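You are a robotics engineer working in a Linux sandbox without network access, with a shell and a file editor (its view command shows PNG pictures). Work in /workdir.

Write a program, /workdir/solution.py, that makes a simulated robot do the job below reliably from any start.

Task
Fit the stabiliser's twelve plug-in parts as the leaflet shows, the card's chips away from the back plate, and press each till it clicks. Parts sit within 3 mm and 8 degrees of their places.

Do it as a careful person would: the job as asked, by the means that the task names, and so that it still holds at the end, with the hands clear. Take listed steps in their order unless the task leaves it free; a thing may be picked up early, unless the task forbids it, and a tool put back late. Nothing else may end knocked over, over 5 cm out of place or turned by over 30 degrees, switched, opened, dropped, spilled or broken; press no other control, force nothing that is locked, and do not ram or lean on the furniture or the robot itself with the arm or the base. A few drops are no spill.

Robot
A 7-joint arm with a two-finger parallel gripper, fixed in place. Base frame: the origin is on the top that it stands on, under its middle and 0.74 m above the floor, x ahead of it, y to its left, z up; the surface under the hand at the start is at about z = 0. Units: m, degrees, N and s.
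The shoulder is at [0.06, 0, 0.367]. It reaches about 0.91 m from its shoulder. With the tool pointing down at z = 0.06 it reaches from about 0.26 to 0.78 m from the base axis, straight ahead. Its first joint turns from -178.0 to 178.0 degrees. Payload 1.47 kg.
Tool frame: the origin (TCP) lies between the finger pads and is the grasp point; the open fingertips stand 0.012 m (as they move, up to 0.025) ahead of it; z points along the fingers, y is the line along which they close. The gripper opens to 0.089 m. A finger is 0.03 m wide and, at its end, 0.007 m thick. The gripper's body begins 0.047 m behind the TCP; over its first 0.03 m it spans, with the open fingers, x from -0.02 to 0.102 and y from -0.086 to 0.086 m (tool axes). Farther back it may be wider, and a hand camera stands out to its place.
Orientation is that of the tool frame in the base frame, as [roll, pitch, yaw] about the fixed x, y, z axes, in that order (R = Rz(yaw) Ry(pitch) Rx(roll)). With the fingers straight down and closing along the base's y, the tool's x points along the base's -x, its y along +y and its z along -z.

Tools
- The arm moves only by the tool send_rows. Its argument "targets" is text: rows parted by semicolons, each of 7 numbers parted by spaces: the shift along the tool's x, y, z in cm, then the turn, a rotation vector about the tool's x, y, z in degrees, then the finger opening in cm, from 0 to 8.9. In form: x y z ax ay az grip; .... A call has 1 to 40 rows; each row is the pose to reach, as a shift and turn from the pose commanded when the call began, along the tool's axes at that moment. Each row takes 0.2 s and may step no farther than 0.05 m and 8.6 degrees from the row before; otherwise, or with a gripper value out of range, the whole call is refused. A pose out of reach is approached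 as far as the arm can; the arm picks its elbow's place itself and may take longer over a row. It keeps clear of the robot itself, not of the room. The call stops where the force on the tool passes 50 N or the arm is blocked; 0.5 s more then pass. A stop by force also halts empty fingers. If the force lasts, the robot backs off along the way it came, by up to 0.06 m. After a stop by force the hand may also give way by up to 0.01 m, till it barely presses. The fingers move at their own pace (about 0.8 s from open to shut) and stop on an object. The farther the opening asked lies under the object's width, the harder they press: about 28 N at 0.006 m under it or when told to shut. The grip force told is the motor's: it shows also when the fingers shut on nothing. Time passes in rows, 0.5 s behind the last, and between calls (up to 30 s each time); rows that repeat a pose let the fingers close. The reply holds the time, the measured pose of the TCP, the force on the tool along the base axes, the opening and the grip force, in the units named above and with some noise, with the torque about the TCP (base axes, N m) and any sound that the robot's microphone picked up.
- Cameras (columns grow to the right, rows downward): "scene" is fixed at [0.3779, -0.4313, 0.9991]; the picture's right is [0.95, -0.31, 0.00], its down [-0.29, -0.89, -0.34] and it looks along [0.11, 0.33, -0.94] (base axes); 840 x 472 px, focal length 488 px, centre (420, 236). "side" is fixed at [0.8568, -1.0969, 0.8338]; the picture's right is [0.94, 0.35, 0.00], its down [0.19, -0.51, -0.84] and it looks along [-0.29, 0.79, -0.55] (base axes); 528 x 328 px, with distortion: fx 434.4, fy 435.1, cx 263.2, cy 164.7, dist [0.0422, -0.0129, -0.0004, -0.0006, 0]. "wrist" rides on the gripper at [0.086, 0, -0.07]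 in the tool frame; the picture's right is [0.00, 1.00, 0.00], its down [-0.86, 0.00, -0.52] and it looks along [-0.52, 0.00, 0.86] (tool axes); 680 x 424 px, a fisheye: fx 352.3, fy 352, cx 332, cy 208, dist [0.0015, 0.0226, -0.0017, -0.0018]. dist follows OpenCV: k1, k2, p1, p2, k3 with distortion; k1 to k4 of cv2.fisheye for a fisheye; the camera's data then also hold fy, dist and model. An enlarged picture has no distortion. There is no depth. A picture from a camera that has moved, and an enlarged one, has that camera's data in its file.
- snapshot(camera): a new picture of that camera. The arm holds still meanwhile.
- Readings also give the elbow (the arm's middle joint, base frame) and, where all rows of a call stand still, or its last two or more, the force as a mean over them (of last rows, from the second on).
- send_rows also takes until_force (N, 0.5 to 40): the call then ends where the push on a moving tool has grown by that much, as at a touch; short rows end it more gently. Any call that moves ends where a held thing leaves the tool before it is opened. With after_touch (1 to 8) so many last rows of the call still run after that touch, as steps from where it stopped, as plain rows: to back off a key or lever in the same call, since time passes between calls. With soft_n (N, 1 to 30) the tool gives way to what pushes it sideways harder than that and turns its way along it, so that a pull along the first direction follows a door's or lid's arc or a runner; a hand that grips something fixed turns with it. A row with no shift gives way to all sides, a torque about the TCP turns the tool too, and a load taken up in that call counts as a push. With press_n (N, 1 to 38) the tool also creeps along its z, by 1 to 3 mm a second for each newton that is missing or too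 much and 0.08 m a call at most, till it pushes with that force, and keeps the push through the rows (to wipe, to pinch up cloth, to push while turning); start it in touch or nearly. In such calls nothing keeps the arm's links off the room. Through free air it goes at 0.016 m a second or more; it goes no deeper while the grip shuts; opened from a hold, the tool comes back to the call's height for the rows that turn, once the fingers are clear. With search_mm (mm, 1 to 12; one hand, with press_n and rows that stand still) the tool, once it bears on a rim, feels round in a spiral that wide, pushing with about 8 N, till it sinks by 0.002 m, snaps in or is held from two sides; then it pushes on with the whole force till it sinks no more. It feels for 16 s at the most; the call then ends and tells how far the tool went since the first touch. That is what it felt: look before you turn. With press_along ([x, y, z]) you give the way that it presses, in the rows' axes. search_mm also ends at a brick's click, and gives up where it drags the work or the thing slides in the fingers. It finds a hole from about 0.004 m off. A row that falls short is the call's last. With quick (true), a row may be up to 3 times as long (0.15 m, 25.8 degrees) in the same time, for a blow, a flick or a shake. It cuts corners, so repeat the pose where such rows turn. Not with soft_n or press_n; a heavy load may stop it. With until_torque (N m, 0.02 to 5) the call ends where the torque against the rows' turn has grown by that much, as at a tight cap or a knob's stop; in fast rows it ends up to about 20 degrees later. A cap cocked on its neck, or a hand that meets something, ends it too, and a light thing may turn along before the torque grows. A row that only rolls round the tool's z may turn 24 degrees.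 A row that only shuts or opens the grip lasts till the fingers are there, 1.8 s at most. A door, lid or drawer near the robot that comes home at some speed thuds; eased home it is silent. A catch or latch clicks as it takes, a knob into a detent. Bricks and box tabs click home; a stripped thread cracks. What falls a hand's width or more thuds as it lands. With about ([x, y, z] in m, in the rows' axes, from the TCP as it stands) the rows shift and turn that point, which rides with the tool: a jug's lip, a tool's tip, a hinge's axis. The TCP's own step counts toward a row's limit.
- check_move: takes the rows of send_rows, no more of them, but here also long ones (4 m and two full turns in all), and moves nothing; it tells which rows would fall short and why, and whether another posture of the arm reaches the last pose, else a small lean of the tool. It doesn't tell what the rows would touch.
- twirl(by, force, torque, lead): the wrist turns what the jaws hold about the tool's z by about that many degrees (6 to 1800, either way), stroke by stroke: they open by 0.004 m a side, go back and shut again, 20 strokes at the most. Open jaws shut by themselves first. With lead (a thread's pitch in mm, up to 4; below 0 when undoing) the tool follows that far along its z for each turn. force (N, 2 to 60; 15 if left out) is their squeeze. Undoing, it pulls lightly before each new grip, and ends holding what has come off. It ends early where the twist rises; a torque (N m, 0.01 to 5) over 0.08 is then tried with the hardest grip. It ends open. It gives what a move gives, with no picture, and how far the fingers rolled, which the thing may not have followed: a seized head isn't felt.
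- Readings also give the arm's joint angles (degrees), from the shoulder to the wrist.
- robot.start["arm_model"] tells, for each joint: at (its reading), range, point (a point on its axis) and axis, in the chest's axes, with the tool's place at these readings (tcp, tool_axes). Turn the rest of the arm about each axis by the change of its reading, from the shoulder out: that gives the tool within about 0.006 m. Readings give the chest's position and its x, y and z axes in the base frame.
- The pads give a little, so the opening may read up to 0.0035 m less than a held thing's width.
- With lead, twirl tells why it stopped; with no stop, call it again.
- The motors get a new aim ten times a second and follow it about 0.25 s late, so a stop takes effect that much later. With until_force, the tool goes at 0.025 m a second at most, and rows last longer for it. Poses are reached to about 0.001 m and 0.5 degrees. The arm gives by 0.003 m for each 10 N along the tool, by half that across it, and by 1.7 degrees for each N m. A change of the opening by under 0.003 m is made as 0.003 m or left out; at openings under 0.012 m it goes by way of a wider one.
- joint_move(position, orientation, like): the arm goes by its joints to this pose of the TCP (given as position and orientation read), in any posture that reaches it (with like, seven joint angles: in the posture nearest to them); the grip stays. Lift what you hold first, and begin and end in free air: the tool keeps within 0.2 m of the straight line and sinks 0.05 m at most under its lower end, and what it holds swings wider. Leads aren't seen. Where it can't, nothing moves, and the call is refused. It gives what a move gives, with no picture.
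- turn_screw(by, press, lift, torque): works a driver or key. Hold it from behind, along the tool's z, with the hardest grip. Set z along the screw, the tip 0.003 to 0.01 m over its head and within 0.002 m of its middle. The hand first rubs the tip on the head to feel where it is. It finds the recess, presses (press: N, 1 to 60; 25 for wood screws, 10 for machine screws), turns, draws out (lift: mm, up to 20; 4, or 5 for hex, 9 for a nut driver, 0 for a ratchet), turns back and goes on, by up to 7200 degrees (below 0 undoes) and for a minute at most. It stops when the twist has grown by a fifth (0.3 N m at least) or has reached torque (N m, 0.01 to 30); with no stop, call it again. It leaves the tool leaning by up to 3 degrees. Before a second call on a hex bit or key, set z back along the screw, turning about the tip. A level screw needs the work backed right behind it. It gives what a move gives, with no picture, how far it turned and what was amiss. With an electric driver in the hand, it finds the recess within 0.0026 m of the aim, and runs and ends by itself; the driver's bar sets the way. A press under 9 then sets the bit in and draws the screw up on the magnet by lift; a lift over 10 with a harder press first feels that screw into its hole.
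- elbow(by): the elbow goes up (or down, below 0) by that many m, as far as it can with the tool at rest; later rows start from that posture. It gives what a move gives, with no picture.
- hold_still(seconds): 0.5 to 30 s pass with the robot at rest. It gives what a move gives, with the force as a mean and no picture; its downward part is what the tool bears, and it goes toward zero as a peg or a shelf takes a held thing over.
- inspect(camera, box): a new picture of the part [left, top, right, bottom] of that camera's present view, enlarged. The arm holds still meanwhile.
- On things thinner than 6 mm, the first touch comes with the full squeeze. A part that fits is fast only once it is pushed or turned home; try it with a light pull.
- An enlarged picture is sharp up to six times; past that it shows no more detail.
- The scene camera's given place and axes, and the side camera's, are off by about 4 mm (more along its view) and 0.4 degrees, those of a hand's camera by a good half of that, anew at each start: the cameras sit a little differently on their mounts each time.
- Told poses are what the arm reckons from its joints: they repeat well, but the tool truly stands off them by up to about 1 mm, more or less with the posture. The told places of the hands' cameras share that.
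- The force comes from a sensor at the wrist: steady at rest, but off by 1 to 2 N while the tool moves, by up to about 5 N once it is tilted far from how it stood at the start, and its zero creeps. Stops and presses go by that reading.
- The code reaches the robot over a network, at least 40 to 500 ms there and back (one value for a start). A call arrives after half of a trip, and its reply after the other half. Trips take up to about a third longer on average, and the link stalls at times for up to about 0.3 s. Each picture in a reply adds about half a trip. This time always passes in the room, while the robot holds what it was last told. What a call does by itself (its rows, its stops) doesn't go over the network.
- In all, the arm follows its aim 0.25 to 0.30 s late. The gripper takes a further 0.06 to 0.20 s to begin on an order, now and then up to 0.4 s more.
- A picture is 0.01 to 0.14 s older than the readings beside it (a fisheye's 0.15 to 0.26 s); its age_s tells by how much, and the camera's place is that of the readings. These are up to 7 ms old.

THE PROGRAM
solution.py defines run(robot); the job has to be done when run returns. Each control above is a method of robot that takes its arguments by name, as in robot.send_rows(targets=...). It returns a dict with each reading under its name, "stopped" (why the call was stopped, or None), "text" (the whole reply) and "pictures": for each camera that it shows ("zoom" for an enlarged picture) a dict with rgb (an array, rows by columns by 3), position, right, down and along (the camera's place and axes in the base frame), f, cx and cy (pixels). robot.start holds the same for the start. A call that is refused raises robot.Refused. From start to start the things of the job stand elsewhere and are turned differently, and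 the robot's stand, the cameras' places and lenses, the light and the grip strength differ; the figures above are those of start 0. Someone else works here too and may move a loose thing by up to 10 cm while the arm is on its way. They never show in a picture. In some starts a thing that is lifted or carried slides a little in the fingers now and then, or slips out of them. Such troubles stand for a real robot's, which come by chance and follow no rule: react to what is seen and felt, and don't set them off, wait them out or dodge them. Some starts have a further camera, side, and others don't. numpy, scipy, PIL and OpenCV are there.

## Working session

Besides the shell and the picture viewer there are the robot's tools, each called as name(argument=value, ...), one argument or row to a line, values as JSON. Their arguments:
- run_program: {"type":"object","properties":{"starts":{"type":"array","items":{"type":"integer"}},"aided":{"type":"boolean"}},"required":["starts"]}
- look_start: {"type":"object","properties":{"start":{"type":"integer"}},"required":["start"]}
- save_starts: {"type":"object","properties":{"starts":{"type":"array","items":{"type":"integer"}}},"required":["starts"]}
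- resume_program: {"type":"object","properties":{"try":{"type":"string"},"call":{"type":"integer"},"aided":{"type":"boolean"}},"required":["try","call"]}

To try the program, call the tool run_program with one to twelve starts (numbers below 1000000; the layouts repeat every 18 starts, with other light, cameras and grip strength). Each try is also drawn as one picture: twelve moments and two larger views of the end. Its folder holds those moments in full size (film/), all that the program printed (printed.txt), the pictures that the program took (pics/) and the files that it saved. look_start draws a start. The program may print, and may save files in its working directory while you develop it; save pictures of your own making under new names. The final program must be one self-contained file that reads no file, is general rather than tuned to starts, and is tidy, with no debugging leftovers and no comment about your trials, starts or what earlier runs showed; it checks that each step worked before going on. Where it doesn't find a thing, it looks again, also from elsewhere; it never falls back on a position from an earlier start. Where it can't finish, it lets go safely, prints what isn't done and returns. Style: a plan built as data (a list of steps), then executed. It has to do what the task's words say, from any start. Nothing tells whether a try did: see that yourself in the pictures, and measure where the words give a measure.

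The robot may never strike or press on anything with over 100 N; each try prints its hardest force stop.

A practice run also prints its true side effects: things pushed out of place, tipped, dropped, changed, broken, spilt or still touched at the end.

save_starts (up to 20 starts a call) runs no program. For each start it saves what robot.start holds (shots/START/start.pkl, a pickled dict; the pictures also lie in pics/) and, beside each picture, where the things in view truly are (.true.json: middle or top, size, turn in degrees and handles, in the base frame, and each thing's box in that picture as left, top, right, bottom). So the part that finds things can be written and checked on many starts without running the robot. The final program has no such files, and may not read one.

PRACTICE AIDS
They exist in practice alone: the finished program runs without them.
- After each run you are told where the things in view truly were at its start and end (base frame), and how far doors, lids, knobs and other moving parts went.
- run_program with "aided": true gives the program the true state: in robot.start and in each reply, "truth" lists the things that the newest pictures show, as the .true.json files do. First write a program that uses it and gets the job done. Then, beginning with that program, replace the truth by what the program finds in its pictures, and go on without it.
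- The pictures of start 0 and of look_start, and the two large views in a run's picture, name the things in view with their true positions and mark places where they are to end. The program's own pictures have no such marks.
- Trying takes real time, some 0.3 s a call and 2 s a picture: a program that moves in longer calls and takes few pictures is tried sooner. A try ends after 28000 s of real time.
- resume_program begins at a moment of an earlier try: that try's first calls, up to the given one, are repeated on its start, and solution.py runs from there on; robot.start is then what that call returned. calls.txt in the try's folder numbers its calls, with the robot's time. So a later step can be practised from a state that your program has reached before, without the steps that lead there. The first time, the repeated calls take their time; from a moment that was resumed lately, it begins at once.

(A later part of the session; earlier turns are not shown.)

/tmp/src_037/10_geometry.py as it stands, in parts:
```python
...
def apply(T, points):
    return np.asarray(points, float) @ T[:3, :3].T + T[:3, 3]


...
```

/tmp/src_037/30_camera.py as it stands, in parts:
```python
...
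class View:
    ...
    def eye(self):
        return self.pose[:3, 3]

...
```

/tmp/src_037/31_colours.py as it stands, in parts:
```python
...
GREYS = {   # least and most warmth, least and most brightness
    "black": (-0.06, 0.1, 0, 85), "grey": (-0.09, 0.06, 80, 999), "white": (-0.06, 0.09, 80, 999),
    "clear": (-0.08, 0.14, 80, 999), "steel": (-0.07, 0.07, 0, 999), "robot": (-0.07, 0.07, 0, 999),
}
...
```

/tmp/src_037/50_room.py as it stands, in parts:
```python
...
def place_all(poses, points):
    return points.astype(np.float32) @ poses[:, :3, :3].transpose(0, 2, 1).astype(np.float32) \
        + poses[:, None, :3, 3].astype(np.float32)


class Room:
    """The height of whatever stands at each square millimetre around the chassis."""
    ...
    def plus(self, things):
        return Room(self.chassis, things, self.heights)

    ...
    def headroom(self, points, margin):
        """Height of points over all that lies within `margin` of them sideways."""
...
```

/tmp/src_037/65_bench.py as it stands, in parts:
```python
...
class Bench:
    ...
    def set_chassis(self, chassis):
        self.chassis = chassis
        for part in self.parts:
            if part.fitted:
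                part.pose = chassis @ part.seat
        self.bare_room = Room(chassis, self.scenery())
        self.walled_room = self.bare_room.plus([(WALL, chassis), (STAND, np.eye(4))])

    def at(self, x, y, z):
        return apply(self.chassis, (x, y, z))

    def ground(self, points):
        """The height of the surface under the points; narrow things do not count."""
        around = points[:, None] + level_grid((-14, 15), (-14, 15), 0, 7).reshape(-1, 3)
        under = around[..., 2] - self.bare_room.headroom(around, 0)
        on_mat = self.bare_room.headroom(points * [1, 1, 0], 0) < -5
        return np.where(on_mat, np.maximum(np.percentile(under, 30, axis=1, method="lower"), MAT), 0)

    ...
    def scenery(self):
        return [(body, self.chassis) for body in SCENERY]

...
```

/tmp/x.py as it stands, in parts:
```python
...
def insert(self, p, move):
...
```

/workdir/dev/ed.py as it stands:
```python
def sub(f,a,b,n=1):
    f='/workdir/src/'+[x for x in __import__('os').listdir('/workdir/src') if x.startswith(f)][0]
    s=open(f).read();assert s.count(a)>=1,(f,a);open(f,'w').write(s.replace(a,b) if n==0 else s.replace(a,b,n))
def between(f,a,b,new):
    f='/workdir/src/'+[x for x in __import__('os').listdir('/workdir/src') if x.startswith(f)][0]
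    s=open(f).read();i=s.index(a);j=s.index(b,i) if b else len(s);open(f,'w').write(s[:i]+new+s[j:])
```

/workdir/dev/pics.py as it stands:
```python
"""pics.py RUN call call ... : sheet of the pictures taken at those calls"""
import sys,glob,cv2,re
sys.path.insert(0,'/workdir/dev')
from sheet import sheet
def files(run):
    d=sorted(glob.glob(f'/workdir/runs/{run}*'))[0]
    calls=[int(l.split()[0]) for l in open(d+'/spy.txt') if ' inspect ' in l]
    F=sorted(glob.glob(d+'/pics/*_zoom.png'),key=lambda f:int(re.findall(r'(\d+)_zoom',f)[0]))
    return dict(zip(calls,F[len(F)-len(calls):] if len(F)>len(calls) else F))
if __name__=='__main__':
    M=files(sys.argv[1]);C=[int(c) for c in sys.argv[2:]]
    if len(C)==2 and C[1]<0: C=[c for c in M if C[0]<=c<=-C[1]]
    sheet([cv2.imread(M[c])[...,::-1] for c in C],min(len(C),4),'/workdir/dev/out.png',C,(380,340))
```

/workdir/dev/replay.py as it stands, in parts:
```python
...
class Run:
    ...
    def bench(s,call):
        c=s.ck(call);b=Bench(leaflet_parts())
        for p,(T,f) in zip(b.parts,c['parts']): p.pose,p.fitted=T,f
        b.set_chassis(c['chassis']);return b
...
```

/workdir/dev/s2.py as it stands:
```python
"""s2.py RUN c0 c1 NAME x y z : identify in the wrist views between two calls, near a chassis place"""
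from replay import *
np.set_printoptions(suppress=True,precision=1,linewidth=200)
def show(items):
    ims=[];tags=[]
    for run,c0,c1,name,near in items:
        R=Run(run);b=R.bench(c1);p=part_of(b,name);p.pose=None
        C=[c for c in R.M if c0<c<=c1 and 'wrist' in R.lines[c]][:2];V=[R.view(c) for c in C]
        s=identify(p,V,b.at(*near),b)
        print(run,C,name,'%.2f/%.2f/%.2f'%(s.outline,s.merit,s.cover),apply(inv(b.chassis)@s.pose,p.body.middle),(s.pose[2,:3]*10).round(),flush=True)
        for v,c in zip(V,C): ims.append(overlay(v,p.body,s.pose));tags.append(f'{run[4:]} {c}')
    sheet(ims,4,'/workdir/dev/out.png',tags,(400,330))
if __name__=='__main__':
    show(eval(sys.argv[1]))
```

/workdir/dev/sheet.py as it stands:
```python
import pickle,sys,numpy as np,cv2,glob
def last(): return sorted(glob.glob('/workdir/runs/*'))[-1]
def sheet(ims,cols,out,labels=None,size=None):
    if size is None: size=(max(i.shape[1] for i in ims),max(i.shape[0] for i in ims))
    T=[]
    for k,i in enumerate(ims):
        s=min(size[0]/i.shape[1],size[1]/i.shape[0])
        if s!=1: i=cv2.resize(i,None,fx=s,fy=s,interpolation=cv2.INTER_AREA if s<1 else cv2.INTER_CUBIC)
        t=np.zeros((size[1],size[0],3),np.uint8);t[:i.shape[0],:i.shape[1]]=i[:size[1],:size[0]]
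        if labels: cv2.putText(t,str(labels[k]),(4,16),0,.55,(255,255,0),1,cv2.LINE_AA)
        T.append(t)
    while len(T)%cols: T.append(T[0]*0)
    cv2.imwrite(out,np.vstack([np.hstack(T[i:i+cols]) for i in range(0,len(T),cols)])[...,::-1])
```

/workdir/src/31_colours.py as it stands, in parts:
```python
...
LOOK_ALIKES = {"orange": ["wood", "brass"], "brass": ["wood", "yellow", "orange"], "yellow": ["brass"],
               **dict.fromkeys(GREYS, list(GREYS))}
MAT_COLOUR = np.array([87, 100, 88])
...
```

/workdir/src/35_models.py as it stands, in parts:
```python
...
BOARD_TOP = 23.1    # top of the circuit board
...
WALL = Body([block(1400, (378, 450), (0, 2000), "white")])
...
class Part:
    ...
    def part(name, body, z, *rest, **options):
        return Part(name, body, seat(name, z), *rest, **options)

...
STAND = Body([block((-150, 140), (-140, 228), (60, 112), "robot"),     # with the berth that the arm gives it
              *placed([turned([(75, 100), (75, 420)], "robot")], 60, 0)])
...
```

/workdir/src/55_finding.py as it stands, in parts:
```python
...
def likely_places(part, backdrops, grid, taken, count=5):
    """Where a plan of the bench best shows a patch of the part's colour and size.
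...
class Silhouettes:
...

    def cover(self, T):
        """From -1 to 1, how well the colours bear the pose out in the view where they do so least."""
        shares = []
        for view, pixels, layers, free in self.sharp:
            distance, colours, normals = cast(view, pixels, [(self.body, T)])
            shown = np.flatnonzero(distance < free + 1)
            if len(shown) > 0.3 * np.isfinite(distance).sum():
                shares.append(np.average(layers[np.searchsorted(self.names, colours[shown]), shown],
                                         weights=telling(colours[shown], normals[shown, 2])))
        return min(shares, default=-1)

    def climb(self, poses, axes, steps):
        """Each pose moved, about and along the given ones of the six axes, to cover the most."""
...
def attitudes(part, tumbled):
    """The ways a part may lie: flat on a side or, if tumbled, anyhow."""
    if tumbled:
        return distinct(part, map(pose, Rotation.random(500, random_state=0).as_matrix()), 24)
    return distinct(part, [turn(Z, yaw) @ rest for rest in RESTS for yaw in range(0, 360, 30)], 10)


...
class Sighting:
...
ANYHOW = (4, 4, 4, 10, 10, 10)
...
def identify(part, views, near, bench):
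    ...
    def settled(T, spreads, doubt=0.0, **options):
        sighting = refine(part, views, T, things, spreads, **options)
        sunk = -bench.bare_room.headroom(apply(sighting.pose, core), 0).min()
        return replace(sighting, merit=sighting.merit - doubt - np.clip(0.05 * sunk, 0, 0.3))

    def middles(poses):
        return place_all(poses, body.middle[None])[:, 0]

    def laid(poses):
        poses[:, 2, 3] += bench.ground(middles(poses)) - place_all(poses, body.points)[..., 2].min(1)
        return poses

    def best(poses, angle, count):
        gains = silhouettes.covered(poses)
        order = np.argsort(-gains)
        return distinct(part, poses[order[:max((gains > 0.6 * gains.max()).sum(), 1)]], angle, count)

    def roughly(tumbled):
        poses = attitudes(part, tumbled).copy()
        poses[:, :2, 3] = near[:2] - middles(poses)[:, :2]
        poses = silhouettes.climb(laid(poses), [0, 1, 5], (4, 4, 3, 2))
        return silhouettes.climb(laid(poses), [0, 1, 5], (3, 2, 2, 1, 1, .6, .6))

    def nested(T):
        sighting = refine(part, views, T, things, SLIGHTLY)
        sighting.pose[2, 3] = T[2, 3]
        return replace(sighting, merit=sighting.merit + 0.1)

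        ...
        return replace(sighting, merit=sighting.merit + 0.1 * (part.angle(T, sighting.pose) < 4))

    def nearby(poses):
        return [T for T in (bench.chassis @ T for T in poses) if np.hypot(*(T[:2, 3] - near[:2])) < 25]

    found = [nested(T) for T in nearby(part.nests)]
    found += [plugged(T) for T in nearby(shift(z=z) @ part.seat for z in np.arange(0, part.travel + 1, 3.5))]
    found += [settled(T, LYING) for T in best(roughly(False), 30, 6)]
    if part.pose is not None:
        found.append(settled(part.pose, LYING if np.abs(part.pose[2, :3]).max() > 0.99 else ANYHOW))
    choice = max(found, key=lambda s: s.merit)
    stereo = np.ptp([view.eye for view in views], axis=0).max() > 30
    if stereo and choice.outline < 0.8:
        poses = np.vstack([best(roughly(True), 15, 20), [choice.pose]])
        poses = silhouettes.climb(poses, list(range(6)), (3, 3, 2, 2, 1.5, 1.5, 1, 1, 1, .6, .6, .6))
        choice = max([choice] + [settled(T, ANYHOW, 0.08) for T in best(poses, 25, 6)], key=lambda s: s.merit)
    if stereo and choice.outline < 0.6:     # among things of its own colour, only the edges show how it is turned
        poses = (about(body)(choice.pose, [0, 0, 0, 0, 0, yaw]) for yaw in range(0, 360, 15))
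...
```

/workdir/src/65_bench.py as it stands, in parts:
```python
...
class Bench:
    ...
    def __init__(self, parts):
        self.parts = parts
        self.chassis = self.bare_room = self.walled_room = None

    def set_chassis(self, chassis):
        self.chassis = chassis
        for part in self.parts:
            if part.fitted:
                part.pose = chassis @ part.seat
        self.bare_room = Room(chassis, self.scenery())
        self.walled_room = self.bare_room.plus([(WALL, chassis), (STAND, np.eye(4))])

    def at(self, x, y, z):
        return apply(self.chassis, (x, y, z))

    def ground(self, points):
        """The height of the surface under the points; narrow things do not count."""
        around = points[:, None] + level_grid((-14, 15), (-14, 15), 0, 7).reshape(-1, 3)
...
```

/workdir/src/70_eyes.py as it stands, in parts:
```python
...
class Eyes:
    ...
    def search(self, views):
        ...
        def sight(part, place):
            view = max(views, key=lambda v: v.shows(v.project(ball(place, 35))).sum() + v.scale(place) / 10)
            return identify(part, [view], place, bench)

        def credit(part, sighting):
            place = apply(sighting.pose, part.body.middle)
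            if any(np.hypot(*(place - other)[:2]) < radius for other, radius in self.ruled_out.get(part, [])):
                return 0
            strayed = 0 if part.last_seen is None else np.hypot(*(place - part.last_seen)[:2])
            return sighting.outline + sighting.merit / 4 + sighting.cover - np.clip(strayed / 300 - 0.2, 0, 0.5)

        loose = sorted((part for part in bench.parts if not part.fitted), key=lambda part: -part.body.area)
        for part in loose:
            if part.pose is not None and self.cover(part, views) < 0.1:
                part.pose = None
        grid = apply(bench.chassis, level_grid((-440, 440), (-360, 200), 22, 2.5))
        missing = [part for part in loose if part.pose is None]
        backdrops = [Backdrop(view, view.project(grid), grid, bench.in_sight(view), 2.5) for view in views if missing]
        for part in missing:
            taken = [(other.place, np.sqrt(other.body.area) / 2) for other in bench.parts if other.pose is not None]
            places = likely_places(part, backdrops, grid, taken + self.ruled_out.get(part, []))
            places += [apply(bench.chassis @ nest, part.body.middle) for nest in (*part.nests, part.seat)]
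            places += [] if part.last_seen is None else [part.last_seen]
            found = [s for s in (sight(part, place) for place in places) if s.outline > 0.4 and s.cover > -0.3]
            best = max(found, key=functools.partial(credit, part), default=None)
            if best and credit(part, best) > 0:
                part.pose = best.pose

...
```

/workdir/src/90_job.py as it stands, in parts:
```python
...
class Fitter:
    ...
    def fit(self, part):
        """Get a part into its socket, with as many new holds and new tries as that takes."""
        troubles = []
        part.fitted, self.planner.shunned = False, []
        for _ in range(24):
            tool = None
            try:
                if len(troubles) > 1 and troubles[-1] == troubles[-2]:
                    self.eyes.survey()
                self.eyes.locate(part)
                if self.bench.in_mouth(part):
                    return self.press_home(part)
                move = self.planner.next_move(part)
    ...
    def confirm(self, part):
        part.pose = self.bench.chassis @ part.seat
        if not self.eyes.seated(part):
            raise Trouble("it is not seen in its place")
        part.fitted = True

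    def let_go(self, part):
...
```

```bash
cd /workdir; dev/show.sh 039 | cut -c1-420 | grep -E "==|<|\(.* no\)" 
```

```text
== 039_start0
213 rear fuse: SE5.0 <233 drop> survey (253 study no) survey tip p p p
282 front fuse: SE5.9 <305 drop> survey (323 NUDGE) UP15.5 F SE4.4 snap
383 fuse cover: SE1.0 (393 flip astray) (393 swing no) F p p p p tip p p p <426 it does not click home> SE0.9 p p p p tip p p p <471 it does not click home> survey (484 swing off) (491 flip astray) SE2.2 F (512 in hand [0.5 0.3 0.4] truth-est [-0.1 -0.6 -2.5]) p p p p p tip p p p <533 it does not click home> survey (552 flip astray) SE1.5 F p p p p p p p p tip p p p <589 it does not click home> survey (602 swing off)
== 039_start1
42 blue relay: UP6.8 [0.0/20.1  stopped in row 26: the held thing left the tool] <64 it slipped out of the fingers> F survey SE0.2 snap
165 black relay: UP12.7 SE0.2 [0.0/21.6  stopped in row 10: the held thing left the tool] <211 it slipped out of the fingers> survey UP6.7 (240 flip astray) F SE0.2 snap
279 rear fuse: (284 swing off) SE6.3 <302 drop> survey (322 NUDGE) (333 study no) survey UP5.7 SE4.5 (389 in hand [0.1 0.  2.1] truth-est [0.3 0.5 0.5]) snap p
398 front fuse: SE4.9 <421 drop> survey UP6.4 F F SE4.4 p p p tip snap p
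556 green link block: UP11.4 SE0.2 <607 drop> survey SE0.6 snap p
812 pilot lamp: UP8.7 SE1.0 <858 drop> survey SE1.0 snap p <905 All twelve parts are fitted.>
== 039_start10
175 black relay: LY13.7 UP6.4 F F SE0.2 (245 in hand [-0.1 -0.1 -0.1] truth-est [  0.2   3.2 -15.9]) p p p p p (257 in hand [ 0.  0. 10.] truth-est [-0.3  3.1 -5. ]) p p p p p <268 it does not go into its socket> UP6.4 SE0.2 snap
360 front fuse: SE4.8 <379 drop> survey (398 NUDGE) SE4.5 p p p tip snap p
506 green link block: LY16.1 UP8.6 SE0.2 <570 drop> survey SE0.2 snap p
687 trimmer cap: SE1.3 <697 it no longer lies where it was seen> (705 study no) survey SE1.3 snap p
744 heat sink: LY18.1 UP10.6 SE0.8 <812 drop> survey (831 study no) survey F (845 flip astray) (857 study no) survey (880 study no) sweep F F (918 study no) survey (935 study no) sweep (969 study no) <969 it is not to be found>
972 pilot lamp: LY13.3 UP8.2 F F SE1.0 <1036 drop> survey (1054 NUDGE) (1066 NUDGE) (1078 NUDGE) (1095 NUDGE) (1110 NUDGE) (1127 NUDGE) (1138 NUDGE) (1152 NUDGE) (1167 study no) survey (1184 NUDGE) (1194 NUDGE) LY18.1 UP8.2 F F SE1.3 snap p <1293 All twelve parts are fitted.>
== 039_start13
244 front fuse: SE4.8 [0.0/22.7  stopped in row 3: the held thing left the tool] <265 it slipped out of the fingers> survey UP9.7 SE4.5 [38.0/28.1  stopped in row 3: the force on the tool passed its limit at 50 N (the readings are from after the stop)] p p tip snap p
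400 green link block: UP11.6 SE0.2 <444 drop> survey (462 NUDGE) SE0.9 snap
498 grey link block: UP9.6 SE0.1 <544 drop> survey LY14.6 UP8.5 [0.0/22.4  the held thing left the tool] <594 it slipped out of the fingers> survey UP8.7 SE0.1 snap p
683 heat sink: UP10.2 SE0.8 <730 drop> survey LY12.5 F [0.0/23.0  stopped in row 21: the held thing left the tool] <762 it slipped out of the fingers> survey UP10.6 SE0.8 snap p
828 pilot lamp: UP8.3 SE1.0 <872 drop> survey UP8.5 (890 flip astray) F SE1.0 snap p <940 All twelve parts are fitted.>
== 039_start4
44 blue relay: UP10.6 (53 swing no) F F SE0.2 snap p
99 orange relay: UP7.3 (106 flip astray) (106 swing no) F SE0.2 snap
214 rear fuse: SE4.8 <232 drop> survey (251 NUDGE) SE4.6 p p p tip snap p
298 front fuse: SE6.3 <317 drop> survey SE6.2 F snap p
417 green link block: LY17.2 UP8.7 SE0.2 <485 drop> survey SE0.2 snap p
602 trimmer cap: SE2.3 <622 drop> survey SE2.8 snap p
715 pilot lamp: UP11.7 SE1.0 snap p <775 All twelve parts are fitted.>
== 039_start6
148 black relay: LY11.7 <159 it no longer lies where it was seen> (167 study no) survey LY11.6 UP6.4 F F SE0.2 snap
250 rear fuse: SE4.6 <270 drop> survey (286 NUDGE) UP6.8 SE4.4 p p p tip snap p
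349 front fuse: UP10.3 SE4.5 <392 drop> survey SE4.7 p p p tip snap p
584 grey link block: UP8.7 (591 flip astray) (591 swing no) (600 flip astray) SE0.1 snap
637 trimmer cap: SE1.7 <656 drop> survey UP10.1 F F SE1.3 snap p
774 pilot lamp: LY18.3 UP8.2 F F SE1.0 <838 drop> survey (855 NUDGE) (865 NUDGE) (876 NUDGE) (887 NUDGE) (899 NUDGE) (913 NUDGE) (925 NUDGE) (939 NUDGE) (950 NUDGE) (963 NUDGE) (974 NUDGE) (987 NUDGE) (998 NUDGE) (1012 NUDGE) (1025 NUDGE) (1036 NUDGE) (1047 NUDGE) (1058 NUDGE) (1069 NUDGE) (1082 NUDGE) (1093 NUDGE) <1099 no hold on it suits its socket.>
== 039_start7
170 black relay: UP6.9 [0.0/22.0  stopped in row 8: the held thing left the tool] <190 it slipped out of the fingers> survey UP6.5 SE0.2 snap <244 it slipped out of the fingers> survey F tip F p p p
272 rear fuse: SE4.7 <291 drop> survey (311 study no) survey <328 the fingers cannot get at it> <336 the fingers cannot get at it> survey <355 the fingers cannot get at it> survey <375 the fingers cannot get at it> survey <395 the fingers cannot get at it> <397 the fingers cannot get at it.> !!  398 dev limit
== 039_start9
177 black relay: LY12.1 UP6.3 F F SE0.2 <252 drop> survey (275 NUDGE) UP6.6 F F SE0.2 p snap p
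337 rear fuse: SE7.3 F F <360 drop> survey tip p p p <386 it does not click home> UP8.8 SE4.4 snap p
443 front fuse: SE5.2 <458 the fingers did not close on it> SE5.2 snap p
548 green link block: LY15.7 <560 the fingers met something on their way down> LY16.5 UP8.5 SE0.2 p p p snap p
638 grey link block: LY15.6 UP8.6 SE0.1 <702 drop> survey SE0.1 snap p
834 pilot lamp: UP9.8 <847 it no longer lies where it was seen> (855 study no) survey UP9.7 SE1.0 <903 drop> survey UP10.6 F F SE1.0 snap p <971 All twelve parts are fitted.>
```

```bash
cd /workdir && sed -n '/^ 233/,/^ 282/p' runs/039_start0/log.txt | cut -c1-220; echo; sed -n '/^ 291/,/^ 336/p' runs/039_start7/log.txt | cut -c1-220; echo; sed -n '/^ 838/,/^ 939/p' runs/039_start6/log.txt | cut -c1-170 | grep -v real; echo;  sed -n '/^ 812/,/^ 972/p' runs/039_start10/log.txt | cut -c1-220 | grep -v real; echo; grep -B8 -A3 "50 N" runs/039_start13/spy.txt | cut -c1-200; cd dev; cat > o1.py <<'E'
from pics import *
ims=[];tags=[]
for run,a,b in eval(sys.argv[1]):
    M=files(run);C=[c for c in M if a<c<=b][-2:]
    ims+=[cv2.imread(M[c])[...,::-1] for c in C];tags+=[f'{run[4:]} {c}' for c in C]
sheet(ims,4,'/workdir/dev/out.png',tags,(380,340))
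E
python3 o1.py "[('039_start0',240,253),('039_start0',262,272),('039_start7',320,328),('039_start6',850,855),('039_start6',1080,1093),('039_start10',1045,1054)]"
```

```text
 233 SAID rear fuse: drop
 235 REAR FUSE real 294
 244  survey; missing []
 253  study False ['0.47/0.74/-0.56', '0.64/0.88/-0.56'] at [145.9 160.2  15.8] up [ 0  0 10] truth-est [-308.7   15.3   21.9]
 263  survey; missing []
 271  study True ['0.40/0.61/0.19', '0.57/1.03/-0.11'] at [-71.8 -47.1  37.2] up [ 0  0 10] truth-est [-8.2  7.8  0.8]
 271  press home
 276    *  F=[-1.8, 1.0, 20.1] w=0.0/20.2   
 277    *  F=[-5.0, 0.3, 38.5] w=0.0/19.8   
 278    *  F=[0.6, 0.2, 0.0] w=0.0/20.1   
 282  seated True 0.50 [-0.9 -0.4 -0.3 -0.  -0.1  0.1] truth-est [-8.4  7.9  2.4]

 291 SAID rear fuse: drop
 293 REAR FUSE real 379
 302  survey; missing []
 311  study False ['0.47/0.78/-0.57', '0.48/0.81/-0.57'] at [143.6 160.5  16.5] up [ 0  0 10] truth-est [ 17.2 310.1  24. ]
 320  survey; missing []
 328  study True ['0.72/1.35/-0.06', '0.86/1.50/-0.09'] at [-254.7  -31.4   22.9] up [ 0  0 10] truth-est [ 0.9 -0.5  0.1]
 328 SAID rear fuse: the fingers cannot get at it
 330 REAR FUSE real 414
 336  study True ['0.84/1.50/-0.08', '0.92/1.59/-0.08'] at [-254.9  -31.5   22.9] up [ 0  0 10] truth-est [ 0.9 -0.7  0.1]

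 838 SAID pilot lamp: drop
 849  survey; missing []
 855  study True ['0.75/0.90/0.57', '0.75/0.91/0.54'] at [-22.9 -47.7  31.1] up [ 0 10  0] truth-est [-0.7  0.1 -0.2]
 855  nudge [  6.1 -55.4  36.3] [-8.7  2.3 -0. ]
 865  study True ['0.75/0.91/0.62', '0.77/0.93/0.43'] at [-22.9 -47.4  31.1] up [ 0 10  0] truth-est [-0.7  0.4 -0.2]
 865  nudge [-17.5 -27.   36.3] [-2.3 -8.7 -0. ]
 876  study True ['0.77/0.93/0.61', '0.79/0.95/0.45'] at [-22.2 -47.9  31.1] up [ 0 10  0] truth-est [-1.   1.  -0.2]
 876  nudge [ -1.3 -47.8  36.3] [-9. -0. -0.]
 887  study True ['0.76/0.92/0.56', '0.79/0.95/0.54'] at [-22.2 -47.9  31.1] up [ 0 10  0] truth-est [-1.   0.9 -0.2]
 887  nudge [ -1.4 -47.9  36.3] [-9. -0. -0.]
 899  study True ['0.81/0.96/0.57', '0.80/0.96/0.58'] at [-22.2 -47.9  31.1] up [ 0 10  0] truth-est [-1.   1.  -0.2]
 899  nudge [  6.6 -47.8  36.3] [-9. -0. -0.]
 913  study True ['0.81/0.95/0.63', '0.70/0.86/0.33', '0.73/0.90/0.33'] at [-23.7 -47.1  31.1] up [ 0 10  0] truth-est [-0.5  0.7 -0.2]
 913  nudge [-23.7 -25.   36.3] [ 0. -9. -0.]
 925  study True ['0.81/0.95/0.62', '0.78/0.94/0.40'] at [-23.8 -48.5  31.1] up [ 0 10  0] truth-est [-0.6  0.4 -0.2]
 925  nudge [ -9.8 -24.1  36.3] [-4.5 -7.8 -0. ]
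 939  study True ['0.76/0.91/0.60', '0.72/0.88/0.46', '0.74/0.89/0.45'] at [-26.9 -50.3  31.1] up [ 0 10  0] truth-est [-0.7  0.5 -0.2]

 812 SAID heat sink: drop
 823  survey; missing []
 831  study False ['0.34/0.62/-0.93', '0.41/0.73/-0.91'] at [ 34.4 -63.1  36.1] up [ 0  0 10] truth-est [ 5.6 -5.1 22.8]
 840  survey; missing []
 841  flip ok [-22. -19. -15. 147.  -6.  51.  -0.] -> [ 21.  50.   2. 102. -70. -26.  38.] [  7.  50.  22. 110. -45. -18.   4.]
 845  flip astray [ 20.  50.   4. 103. -67. -26.  34.] -> [ 37.  52.   2.  88.  18.  21. -37.] [ 11.  59.  34.  86. -39.  26.  -2.]
 857  study False ['0.44/0.39/0.40', '0.62/0.52/0.40', '0.65/0.52/0.34', '0.63/0.63/0.35'] at [196.2 174.5   8.9] up [ 0 10 -1] truth-est [-155.9 -242.8   50.1]
 866  survey; missing []
 880  study False ['0.38/0.73/0.20', '0.39/0.72/-0.18', '0.33/0.67/-0.27', '0.35/0.64/-0.24'] at [-295.8  114.5   16. ] up [ 0 10  0] truth-est [ 336.  -182.3   43.1]
 908  sweep; missing []
 909  flip ok [ 23.  -8.  11. 150. -15.  47. -45.] -> [ 44.  31.  -1. 156. -43. -50.  -6.] [ 22.  32.  21. 158. -34. -44. -20.]
 913  flip ok [ 22.  32.  21. 158. -34. -44. -20.] -> [ 61.  24.   0. 115.  22.  43.  75.] [ 62.  24.  -0. 115.  22.  43.  74.]
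 918  study False ['0.00/-0.26/-1.00', '0.37/0.65/0.62', '0.64/0.67/0.39', '0.88/0.84/0.40', '0.00/0.04/-1.00', '0.30/0.90/-0.99', '0.60/0.62/-0.02', '0.61/0.54/0.40', '0.61/0.52/0.35', '0.85/0.68/-1.00'] at [-196.5  174
 927  survey; missing []
 935  study False ['0.34/0.80/-0.75', '0.38/0.86/-0.92'] at [ 34.5 -63.1  36.1] up [ 0  0 10] truth-est [ 5.6 -5.1 22.8]
 963  sweep; missing []
 969  study False ['0.66/0.63/0.33', '0.57/0.60/0.38', '0.45/0.53/0.36', '0.70/0.63/0.36', '0.46/0.43/0.35', '0.35/0.98/-0.88', '0.73/0.79/0.58', '0.48/0.81/-0.89', '0.35/0.73/-0.95'] at [ 31.3 -64.9  36.3] up [ 0  0 10]
 969 SAID heat sink: it is not to be found
 970 GAVE UP

320 send_rows 5 {} t=559.0 p=[366.9 250.4  80. ] F=[0.0, 0.2, -0.1] w=38.0/27.5    q=[ 54  19 -13 144  13  18 119]
321 hold_still  {'seconds': 0.5} t=560.1 p=[366.8 250.3  79.9] F=[0.1, 0.0, -0.1] w=38.0/28.0    q=[ 54  19 -13 144  13  18 119]
322 inspect {'camera': 'wrist', 'box': [232, 190, 431, 366]}
323 inspect {'camera': 'wrist', 'box': [175, 75, 484, 393]}
324 send_rows 3 {'until_force': 5} t=561.8 p=[367.  250.3  68.6] F=[0.0, 0.2, 0.0] w=38.0/28.2    q=[ 54  21 -12 143  15  17 118]
325 send_rows 2 {} t=562.8 p=[365.9 250.   68.5] F=[0.1, 0.1, -0.1] w=38.0/27.5    q=[ 54  21 -12 144  15  16 118]
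326 send_rows 2 {} t=563.8 p=[366.9 250.3  67.4] F=[0.1, 0.2, 0.1] w=38.0/27.8    q=[ 53  21 -12 143  15  16 118]
327 send_rows 10 {'until_force': 9} t=566.0 p=[367.1 249.5  62. ] F=[0.1, -0.8, 0.2] w=38.0/27.7  stopped in row 8: the force on the tool changed by as much as was asked  q=[ 53  22 -11 143  15  16 11
328 send_rows 6 {'press_n': 14.3} t=567.2 p=[367.1 249.5  60.6] F=[1.1, -0.4, -0.1] w=38.0/28.1  stopped in row 3: the force on the tool passed its limit at 50 N (the readings are from after the stop)
329 send_rows 8 {'press_n': 26} t=569.4 p=[367.2 249.4  60.5] F=[-2.4, -2.7, 29.3] w=38.0/28.3    q=[ 52  22 -10 143  16  15 116]
330 send_rows 5 {'press_n': 1} t=571.0 p=[367.3 249.6  60.6] F=[0.7, 0.0, 0.2] w=38.0/28.0    q=[ 53  22 -11 143  16  15 117]
331 send_rows 2 {} t=572.5 p=[367.1 249.5  60.5] F=[0.1, -0.1, 0.0] w=54.0/0.1    q=[ 53  22 -11 144  16  14 117]
```

View /workdir/dev/out.png

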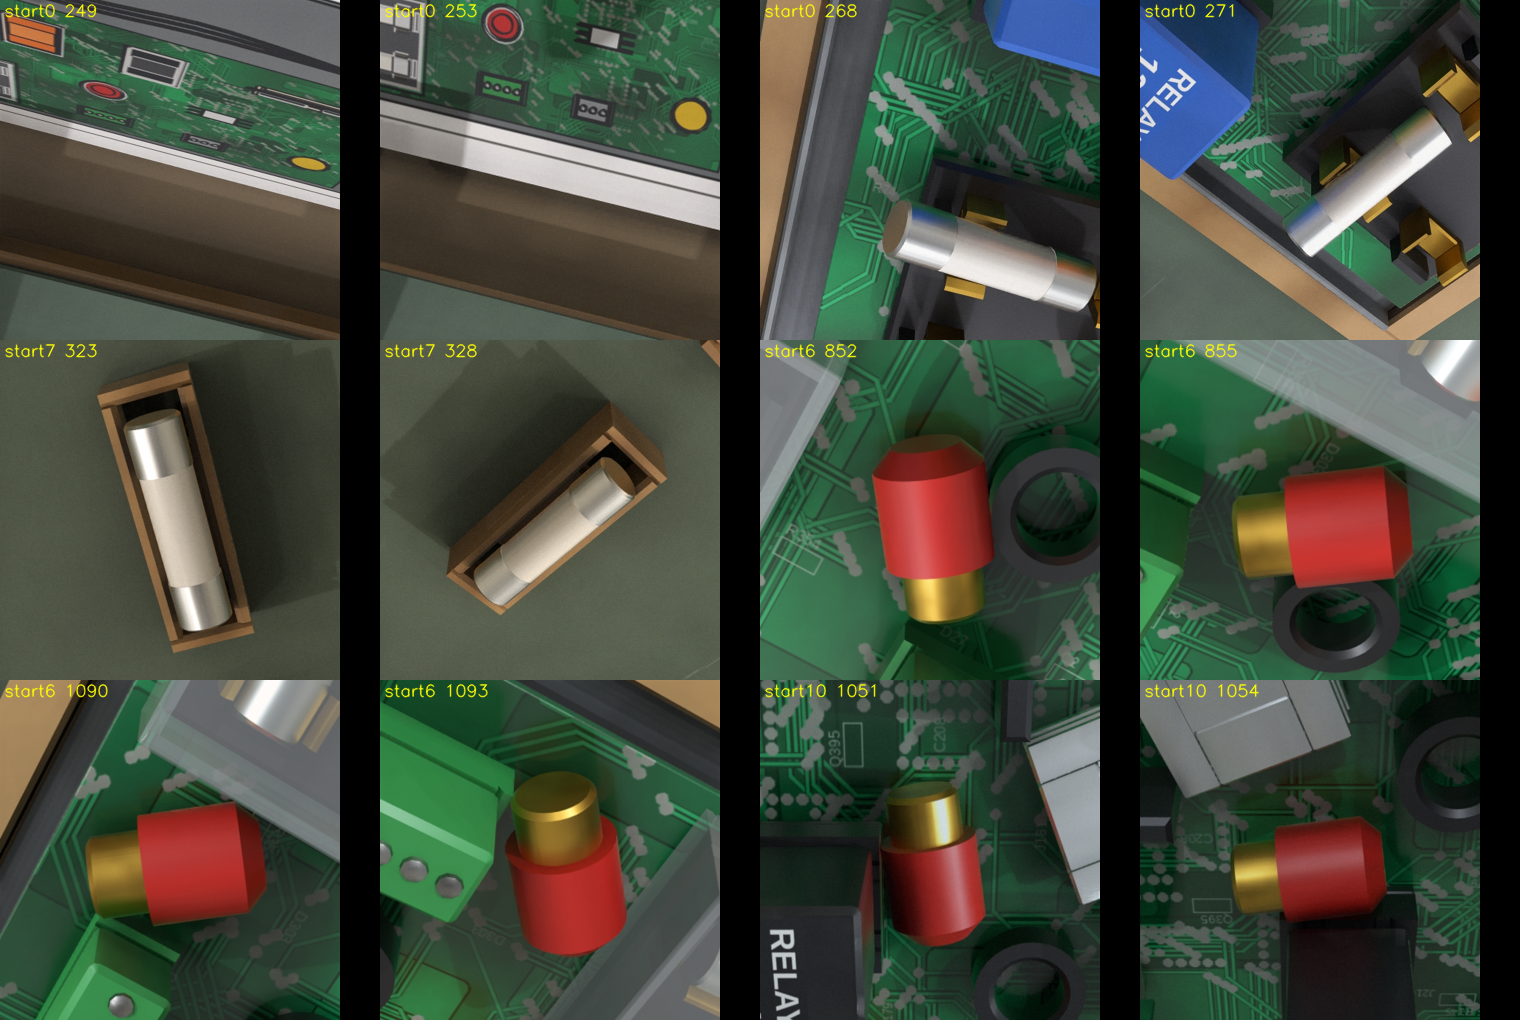

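```bash
cd /workdir && dev/show.sh 02 03 | grep -E "^[0-9]+ [a-z ]+:" | grep -v "^[0-9]* end" | awk '{ if ($0 !~ /snap/) print }' | grep -vE "could not|limit|not to be found|cannot get" | cut -c1-200 | head -30; dev/show.sh 02 03 | grep -c snap; cat dev/s1.py
```

```text
387 heat sink: LY9.5 UP11.6 <418 the arm does not reach there> LY16.5 UP11.5 <453 the arm does not reach there> LY16.1 UP11.3 <486 the arm does not reach there>
358 control card: [0.0/22.5  stopped in row 3: the held thing left the tool] <374 it slipped out of the fingers.>
521 front fuse: SE5.0 <542 drop> survey SE4.7 <577 the fingers did not close on it> (592 study no) survey SE4.9 <619 it no longer lies where it was seen> (633 study no) survey SE5.3 <666 the fingers d
252 rear fuse: SE5.2 <270 drop> survey SE4.4 <304 the fingers did not close on it> SE4.6 <327 the fingers did not close on it> survey (347 study no) survey SE4.6 <381 the fingers did not close on it> 
213 rear fuse: SE5.0 <233 drop> survey (253 study no) survey tip p p p
774 pilot lamp: LY18.3 UP8.2 F F SE1.0 <838 drop> survey (855 NUDGE) (865 NUDGE) (876 NUDGE) (887 NUDGE) (899 NUDGE) (913 NUDGE) (925 NUDGE) (939 NUDGE) (950 NUDGE) (963 NUDGE) (974 NUDGE) (987 NUDGE)
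530
"""s1.py RUN... : replay the first survey after each drop or slip; compare with where the part truly was"""
from replay import *
np.set_printoptions(suppress=True,precision=0,linewidth=200)
def cases(runs):
  for d in sorted(x for r in runs for x in glob.glob(f'/workdir/runs/{r}')):
    run=os.path.basename(d);R=Run(run);L=open(d+'/log.txt').read().split('\n')
    for i,l in enumerate(L):
        m=re.match(r' *(\d+) SAID (.*): (drop|it slipped)',l)
        if not m: continue
        c0,name=int(m.group(1)),m.group(2)
        c1=next(int(x.split()[0]) for x in L[i:] if ' survey' in x)
        st=next(x for x in L[i:] if ' study ' in x)
        g=[np.array(x.split(),float) for x in re.findall(r'\[([-\d. ]*)\]',st)]
        b=R.bench(c1);p=part_of(b,name);p.pose=None
        truth=apply(b.chassis,g[0])+(g[2] if len(g)>2 else 0)
        k=c0
        while ' p=[' not in R.lines[k]: k-=1
        tcp=np.array(re.search(r' p=\[([^\]]*)\]',R.lines[k]).group(1).split(),float)
        V=[R.view(c) for c in R.M if c0<c<=c1 and 'scene' in R.lines[c]][-6:]
        yield run,c0,b,p,V,truth,tcp,R,'True' in st
if __name__=='__main__':
  for run,c0,b,p,V,truth,tcp,R,ok in cases(sys.argv[1:]):
    e=Eyes(None,b);t=time.time();S=[]
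    _id=identify
    def identify2(*a):
        s=_id(*a);S.append(s);return s
    Eyes.search.__globals__['identify']=identify2
    p.last_seen=tcp
    e.search(V);Eyes.search.__globals__['identify']=_id
    err=np.linalg.norm((p.place-truth)[:2]) if p.pose is not None else -1
    print(run[4:],c0,p.name,apply(inv(b.chassis),truth),'flew %.0f'%np.linalg.norm((truth-tcp)[:2]),'ERR %.0f'%err,' '.join('%.0f:%.2f/%.2f/%.2f'%(np.linalg.norm((apply(s.pose,p.body.middle)-truth)[:2]),s.outline,s.merit,s.cover) for s in S) if not 0<=err<8 else '',flush=True)
```

```bash
cd /workdir/dev && cat > /tmp/e.py <<'E'
import sys; sys.path.insert(0,'/workdir/dev')
from ed import *
sub('31','''               **dict.fromkeys(GREYS, list(GREYS))}''','''               **dict.fromkeys(GREYS, list(GREYS)), "white": ["grey", "clear", "steel", "robot"]}''')
between('70','        def credit(part, sighting):','        loose = sorted','''        def credit(part, taken, sighting):
            place = apply(sighting.pose, part.body.middle)
            if any(np.hypot(*(place - other)[:2]) < radius for other, radius in taken):
                return 0
            strayed = 0 if part.last_seen is None else np.hypot(*(place - part.last_seen)[:2])
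            return sighting.outline + sighting.merit / 4 + sighting.cover - np.clip(strayed / 300 - 0.2, 0, 0.5)

''')
between('70','            taken = [(other.place','    def cover(self','''            ruled_out = self.ruled_out.get(part, [])
            others = [other for other in bench.parts if other.pose is not None]
            places = likely_places(part, backdrops, grid, ruled_out + [(o.place, o.body.area ** 0.5 / 2) for o in others])
            places += [apply(bench.chassis @ nest, part.body.middle) for nest in (*part.nests, part.seat)]
            places += [] if part.last_seen is None else [part.last_seen]
            found = [s for s in (sight(part, place) for place in places) if s.outline > 0.4 and s.cover > -0.3]
            rank = functools.partial(credit, part, ruled_out + [(other.place, 6) for other in others])
            best = max(found, key=rank, default=None)
            if best and rank(best) > 0:
                part.pose = best.pose

''')
E
python3 /tmp/e.py; timeout 560 python3 -u s1.py '039*' 2>&1 | cut -c1-260
```

```text
start0 233 rear fuse [-83. -47.  38.] flew 5 ERR 12 12:0.64/1.12/0.19 12:0.64/1.12/0.19 197:0.30/0.56/0.36 189:0.23/0.45/0.27 269:0.67/1.12/0.30 103:0.48/1.04/-0.95 172:0.89/1.59/-0.07 12:0.64/1.12/0.20 12:0.64/1.12/0.20
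start0 305 front fuse [-123. -140.   16.] flew 72 ERR 1 
start1 64 blue relay [  -4. -253.   19.] flew 17 ERR 1 
start1 211 black relay [  -4. -118.   26.] flew 93 ERR 1 
start1 302 rear fuse [-125.  -44.   25.] flew 12 ERR 11 11:0.76/0.78/0.81 232:0.22/0.40/0.34 239:0.41/0.74/0.40 240:0.83/1.43/0.31 339:0.78/1.16/0.40 61:0.93/1.56/-0.06 130:0.47/0.99/-0.94 53:0.46/0.83/-0.46 2:0.87/0.88/0.54
start1 421 front fuse [-131.  -51.   23.] flew 1 ERR 5 
start1 607 green link block [  -5. -102.   30.] flew 0 ERR 0 
start1 858 pilot lamp [ -6. -99.  31.] flew 0 ERR 1 
start10 379 front fuse [-186.   21.   16.] flew 121 ERR 1 
start10 570 green link block [   8. -124.   23.] flew 1 ERR 1 
start10 812 heat sink [ 40. -68.  59.] flew 1 ERR 8 
start10 1036 pilot lamp [ 16. -19.  31.] flew 43 ERR 0 
start13 265 front fuse [-44. -51.  40.] flew 36 ERR 3 
start13 444 green link block [   6. -111.   23.] flew 1 ERR 1 
start13 544 grey link block [  25. -144.   18.] flew 19 ERR 2 
start13 594 grey link block [   0. -202.    7.] flew 42 ERR 1 
start13 730 heat sink [ 42. -75.  59.] flew 2 ERR 342 288:0.57/0.58/0.40 381:0.65/1.07/0.19 381:0.65/1.08/0.19 287:0.58/0.56/0.40 342:0.63/0.54/0.40 43:0.41/1.06/-0.93 7:0.87/0.99/0.21
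start13 762 heat sink [  82. -225.    5.] flew 40 ERR 2 
start13 872 pilot lamp [   5. -120.   19.] flew 32 ERR 2 
start4 232 rear fuse [-146.  -40.   30.] flew 21 ERR 0 
start4 317 front fuse [-129.  -57.   23.] flew 4 ERR 3 
start4 485 green link block [  -4. -119.   23.] flew 1 ERR 1 
start4 622 trimmer cap [148. -30.  19.] flew 2 ERR 1 
start6 270 rear fuse [-132.  -44.   22.] flew 24 ERR 2 
start6 392 front fuse [ -55. -124.   16.] flew 3 ERR 2 
start6 656 trimmer cap [ 112. -123.   21.] flew 16 ERR 2 
start6 838 pilot lamp [-22. -48.  31.] flew 17 ERR 1 
start7 190 black relay [ 151. -282.   11.] flew 129 ERR 1 
start7 244 black relay [10.  6. 45.] flew 5 ERR 11 460:0.46/0.56/0.55 11:0.66/0.51/0.23 98:0.40/0.22/0.05 49:0.34/0.16/-0.06 2:0.68/0.97/0.07 2:0.68/0.97/0.08
start7 291 rear fuse [-88. -46.  40.] flew 4 ERR 19 19:0.70/1.13/0.08 204:0.37/0.54/0.30 225:0.45/0.61/0.40 349:0.54/0.72/0.40 181:0.45/0.69/0.36 100:0.41/0.97/-0.98 167:0.97/1.59/-0.05 19:0.70/1.13/0.08 19:0.70/1.13/0.09
start9 252 black relay [ 19. -44.  37.] flew 29 ERR 6 
start9 360 rear fuse [-77. -45.  39.] flew 2 ERR 7 
start9 702 grey link block [  32. -126.   23.] flew 1 ERR 1 
start9 903 pilot lamp [ -64. -152.   19.] flew 85 ERR 1 
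```

```bash
cd /workdir/dev && cat > /tmp/e.py <<'E'
import sys; sys.path.insert(0,'/workdir/dev')
from ed import *
sub('70','if any(np.hypot(*(place - other)[:2]) < radius for other, radius in taken):','if any(np.linalg.norm(place - other) < radius for other, radius in taken):')
between('65','    def set_chassis','    def at(self','''    def set_chassis(self, chassis):
        self.chassis = chassis
        fitted = [part for part in self.parts if part.fitted]
        for part in fitted:
            part.pose = chassis @ part.seat
        self.floor = Room(chassis, self.scenery() + [(part.body, part.pose) for part in fitted])
        self.walled_room = self.floor.plus([(WALL, chassis), (STAND, np.eye(4))])

    def set_fitted(self, part, fitted):
        part.fitted = fitted
        self.set_chassis(self.chassis)

''')
sub('65','self.chassis = self.bare_room = self.walled_room = None','''self.chassis = None
        self.floor = None           # all that a loose part may lie on
        self.walled_room = None     # and with it what the arm has to keep off''')
sub('65','self.bare_room','self.floor',0)
sub('55','bench.bare_room','bench.floor',0)
sub('90','''        part.fitted, self.planner.shunned = False, []
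''','''        self.bench.set_fitted(part, False)
        self.planner.shunned = []
''')
sub('90','        part.fitted = True\n','        self.bench.set_fitted(part, True)\n')
between('55','    def laid(poses):','    def best(poses','''    def laid(poses):
        poses[:, 2, 3] += bench.ground(middles(poses)) - place_all(poses, body.points)[..., 2].min(1)
        return poses

    def perched(poses):
        poses[:, 2, 3] -= bench.floor.headroom(place_all(poses, core), 0).min(1) - 1.5
        return poses

''')
between('55','    def roughly(tumbled):','    def nested(T)','''    def roughly(tumbled, lower=laid):
        poses = attitudes(part, tumbled).copy()
        poses[:, :2, 3] = near[:2] - middles(poses)[:, :2]
        poses = silhouettes.climb(lower(poses), [0, 1, 5], (4, 4, 3, 2))
        return silhouettes.climb(lower(poses), [0, 1, 5], (3, 2, 2, 1, 1, .6, .6))

''')
sub('55','''    if part.pose is not None:
        found.append(settled(part.pose''','''    if bench.floor.headroom(near * [1, 1, 0], 12) < -BOARD_TOP - 2:      # it may lie on top of what stands there
        found += [settled(T, ANYHOW, 0.08) for T in best(roughly(False, perched), 30, 4)]
    if part.pose is not None:
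        found.append(settled(part.pose''')
E
python3 /tmp/e.py; grep -n bare_room ../src/* *.py | cut -c1-100; timeout 500 python3 -u s2.py "[('039_start0',263,271,'rear fuse',(-72,-47,37)),('039_start0',263,271,'rear fuse',(-83,-47,37)),('039_start9',369,378,'rear fuse',(-72,-47,37)),('039_start10',823,831,'heat sink',(34,-63,36)),('039_start10',927,935,'heat sink',(34,-63,36)),('039_start13',276,284,'front fuse',(-44,-51,36))]"
```

```text
a1.py:12:    print('%.2f %.2f'%(s.outline,s.merit),p.place,p.pose[2,:3]*100,b.bare_room.headroom(app
p5.py:7:    for room in (b.bare_room,b.bare_room.plus([(WALL,C)]),b.bare_room.plus([(STAND,np.eye(4)
039_start0 [268, 271] rear fuse 0.57/1.03/0.41 [-71.8 -47.1  37.2] [-0.  0. 10.]
039_start0 [268, 271] rear fuse 0.57/1.03/0.42 [-71.8 -47.1  37.2] [-0.  0. 10.]
039_start9 [375, 378] rear fuse 0.68/1.11/0.68 [-76.5 -46.3  38.7] [ -1. -10.  -1.]
039_start10 [828, 831] heat sink 0.55/0.96/-0.67 [ 44.4 -67.6  60.7] [-10.  -0.  -0.]
039_start10 [932, 935] heat sink 0.54/0.95/-0.70 [ 45.4 -67.8  59.8] [-10.  -0.  -1.]
039_start13 [281, 284] front fuse 0.42/0.95/-0.33 [-55.7 -49.9  44.5] [-2.  0. 10.]
```

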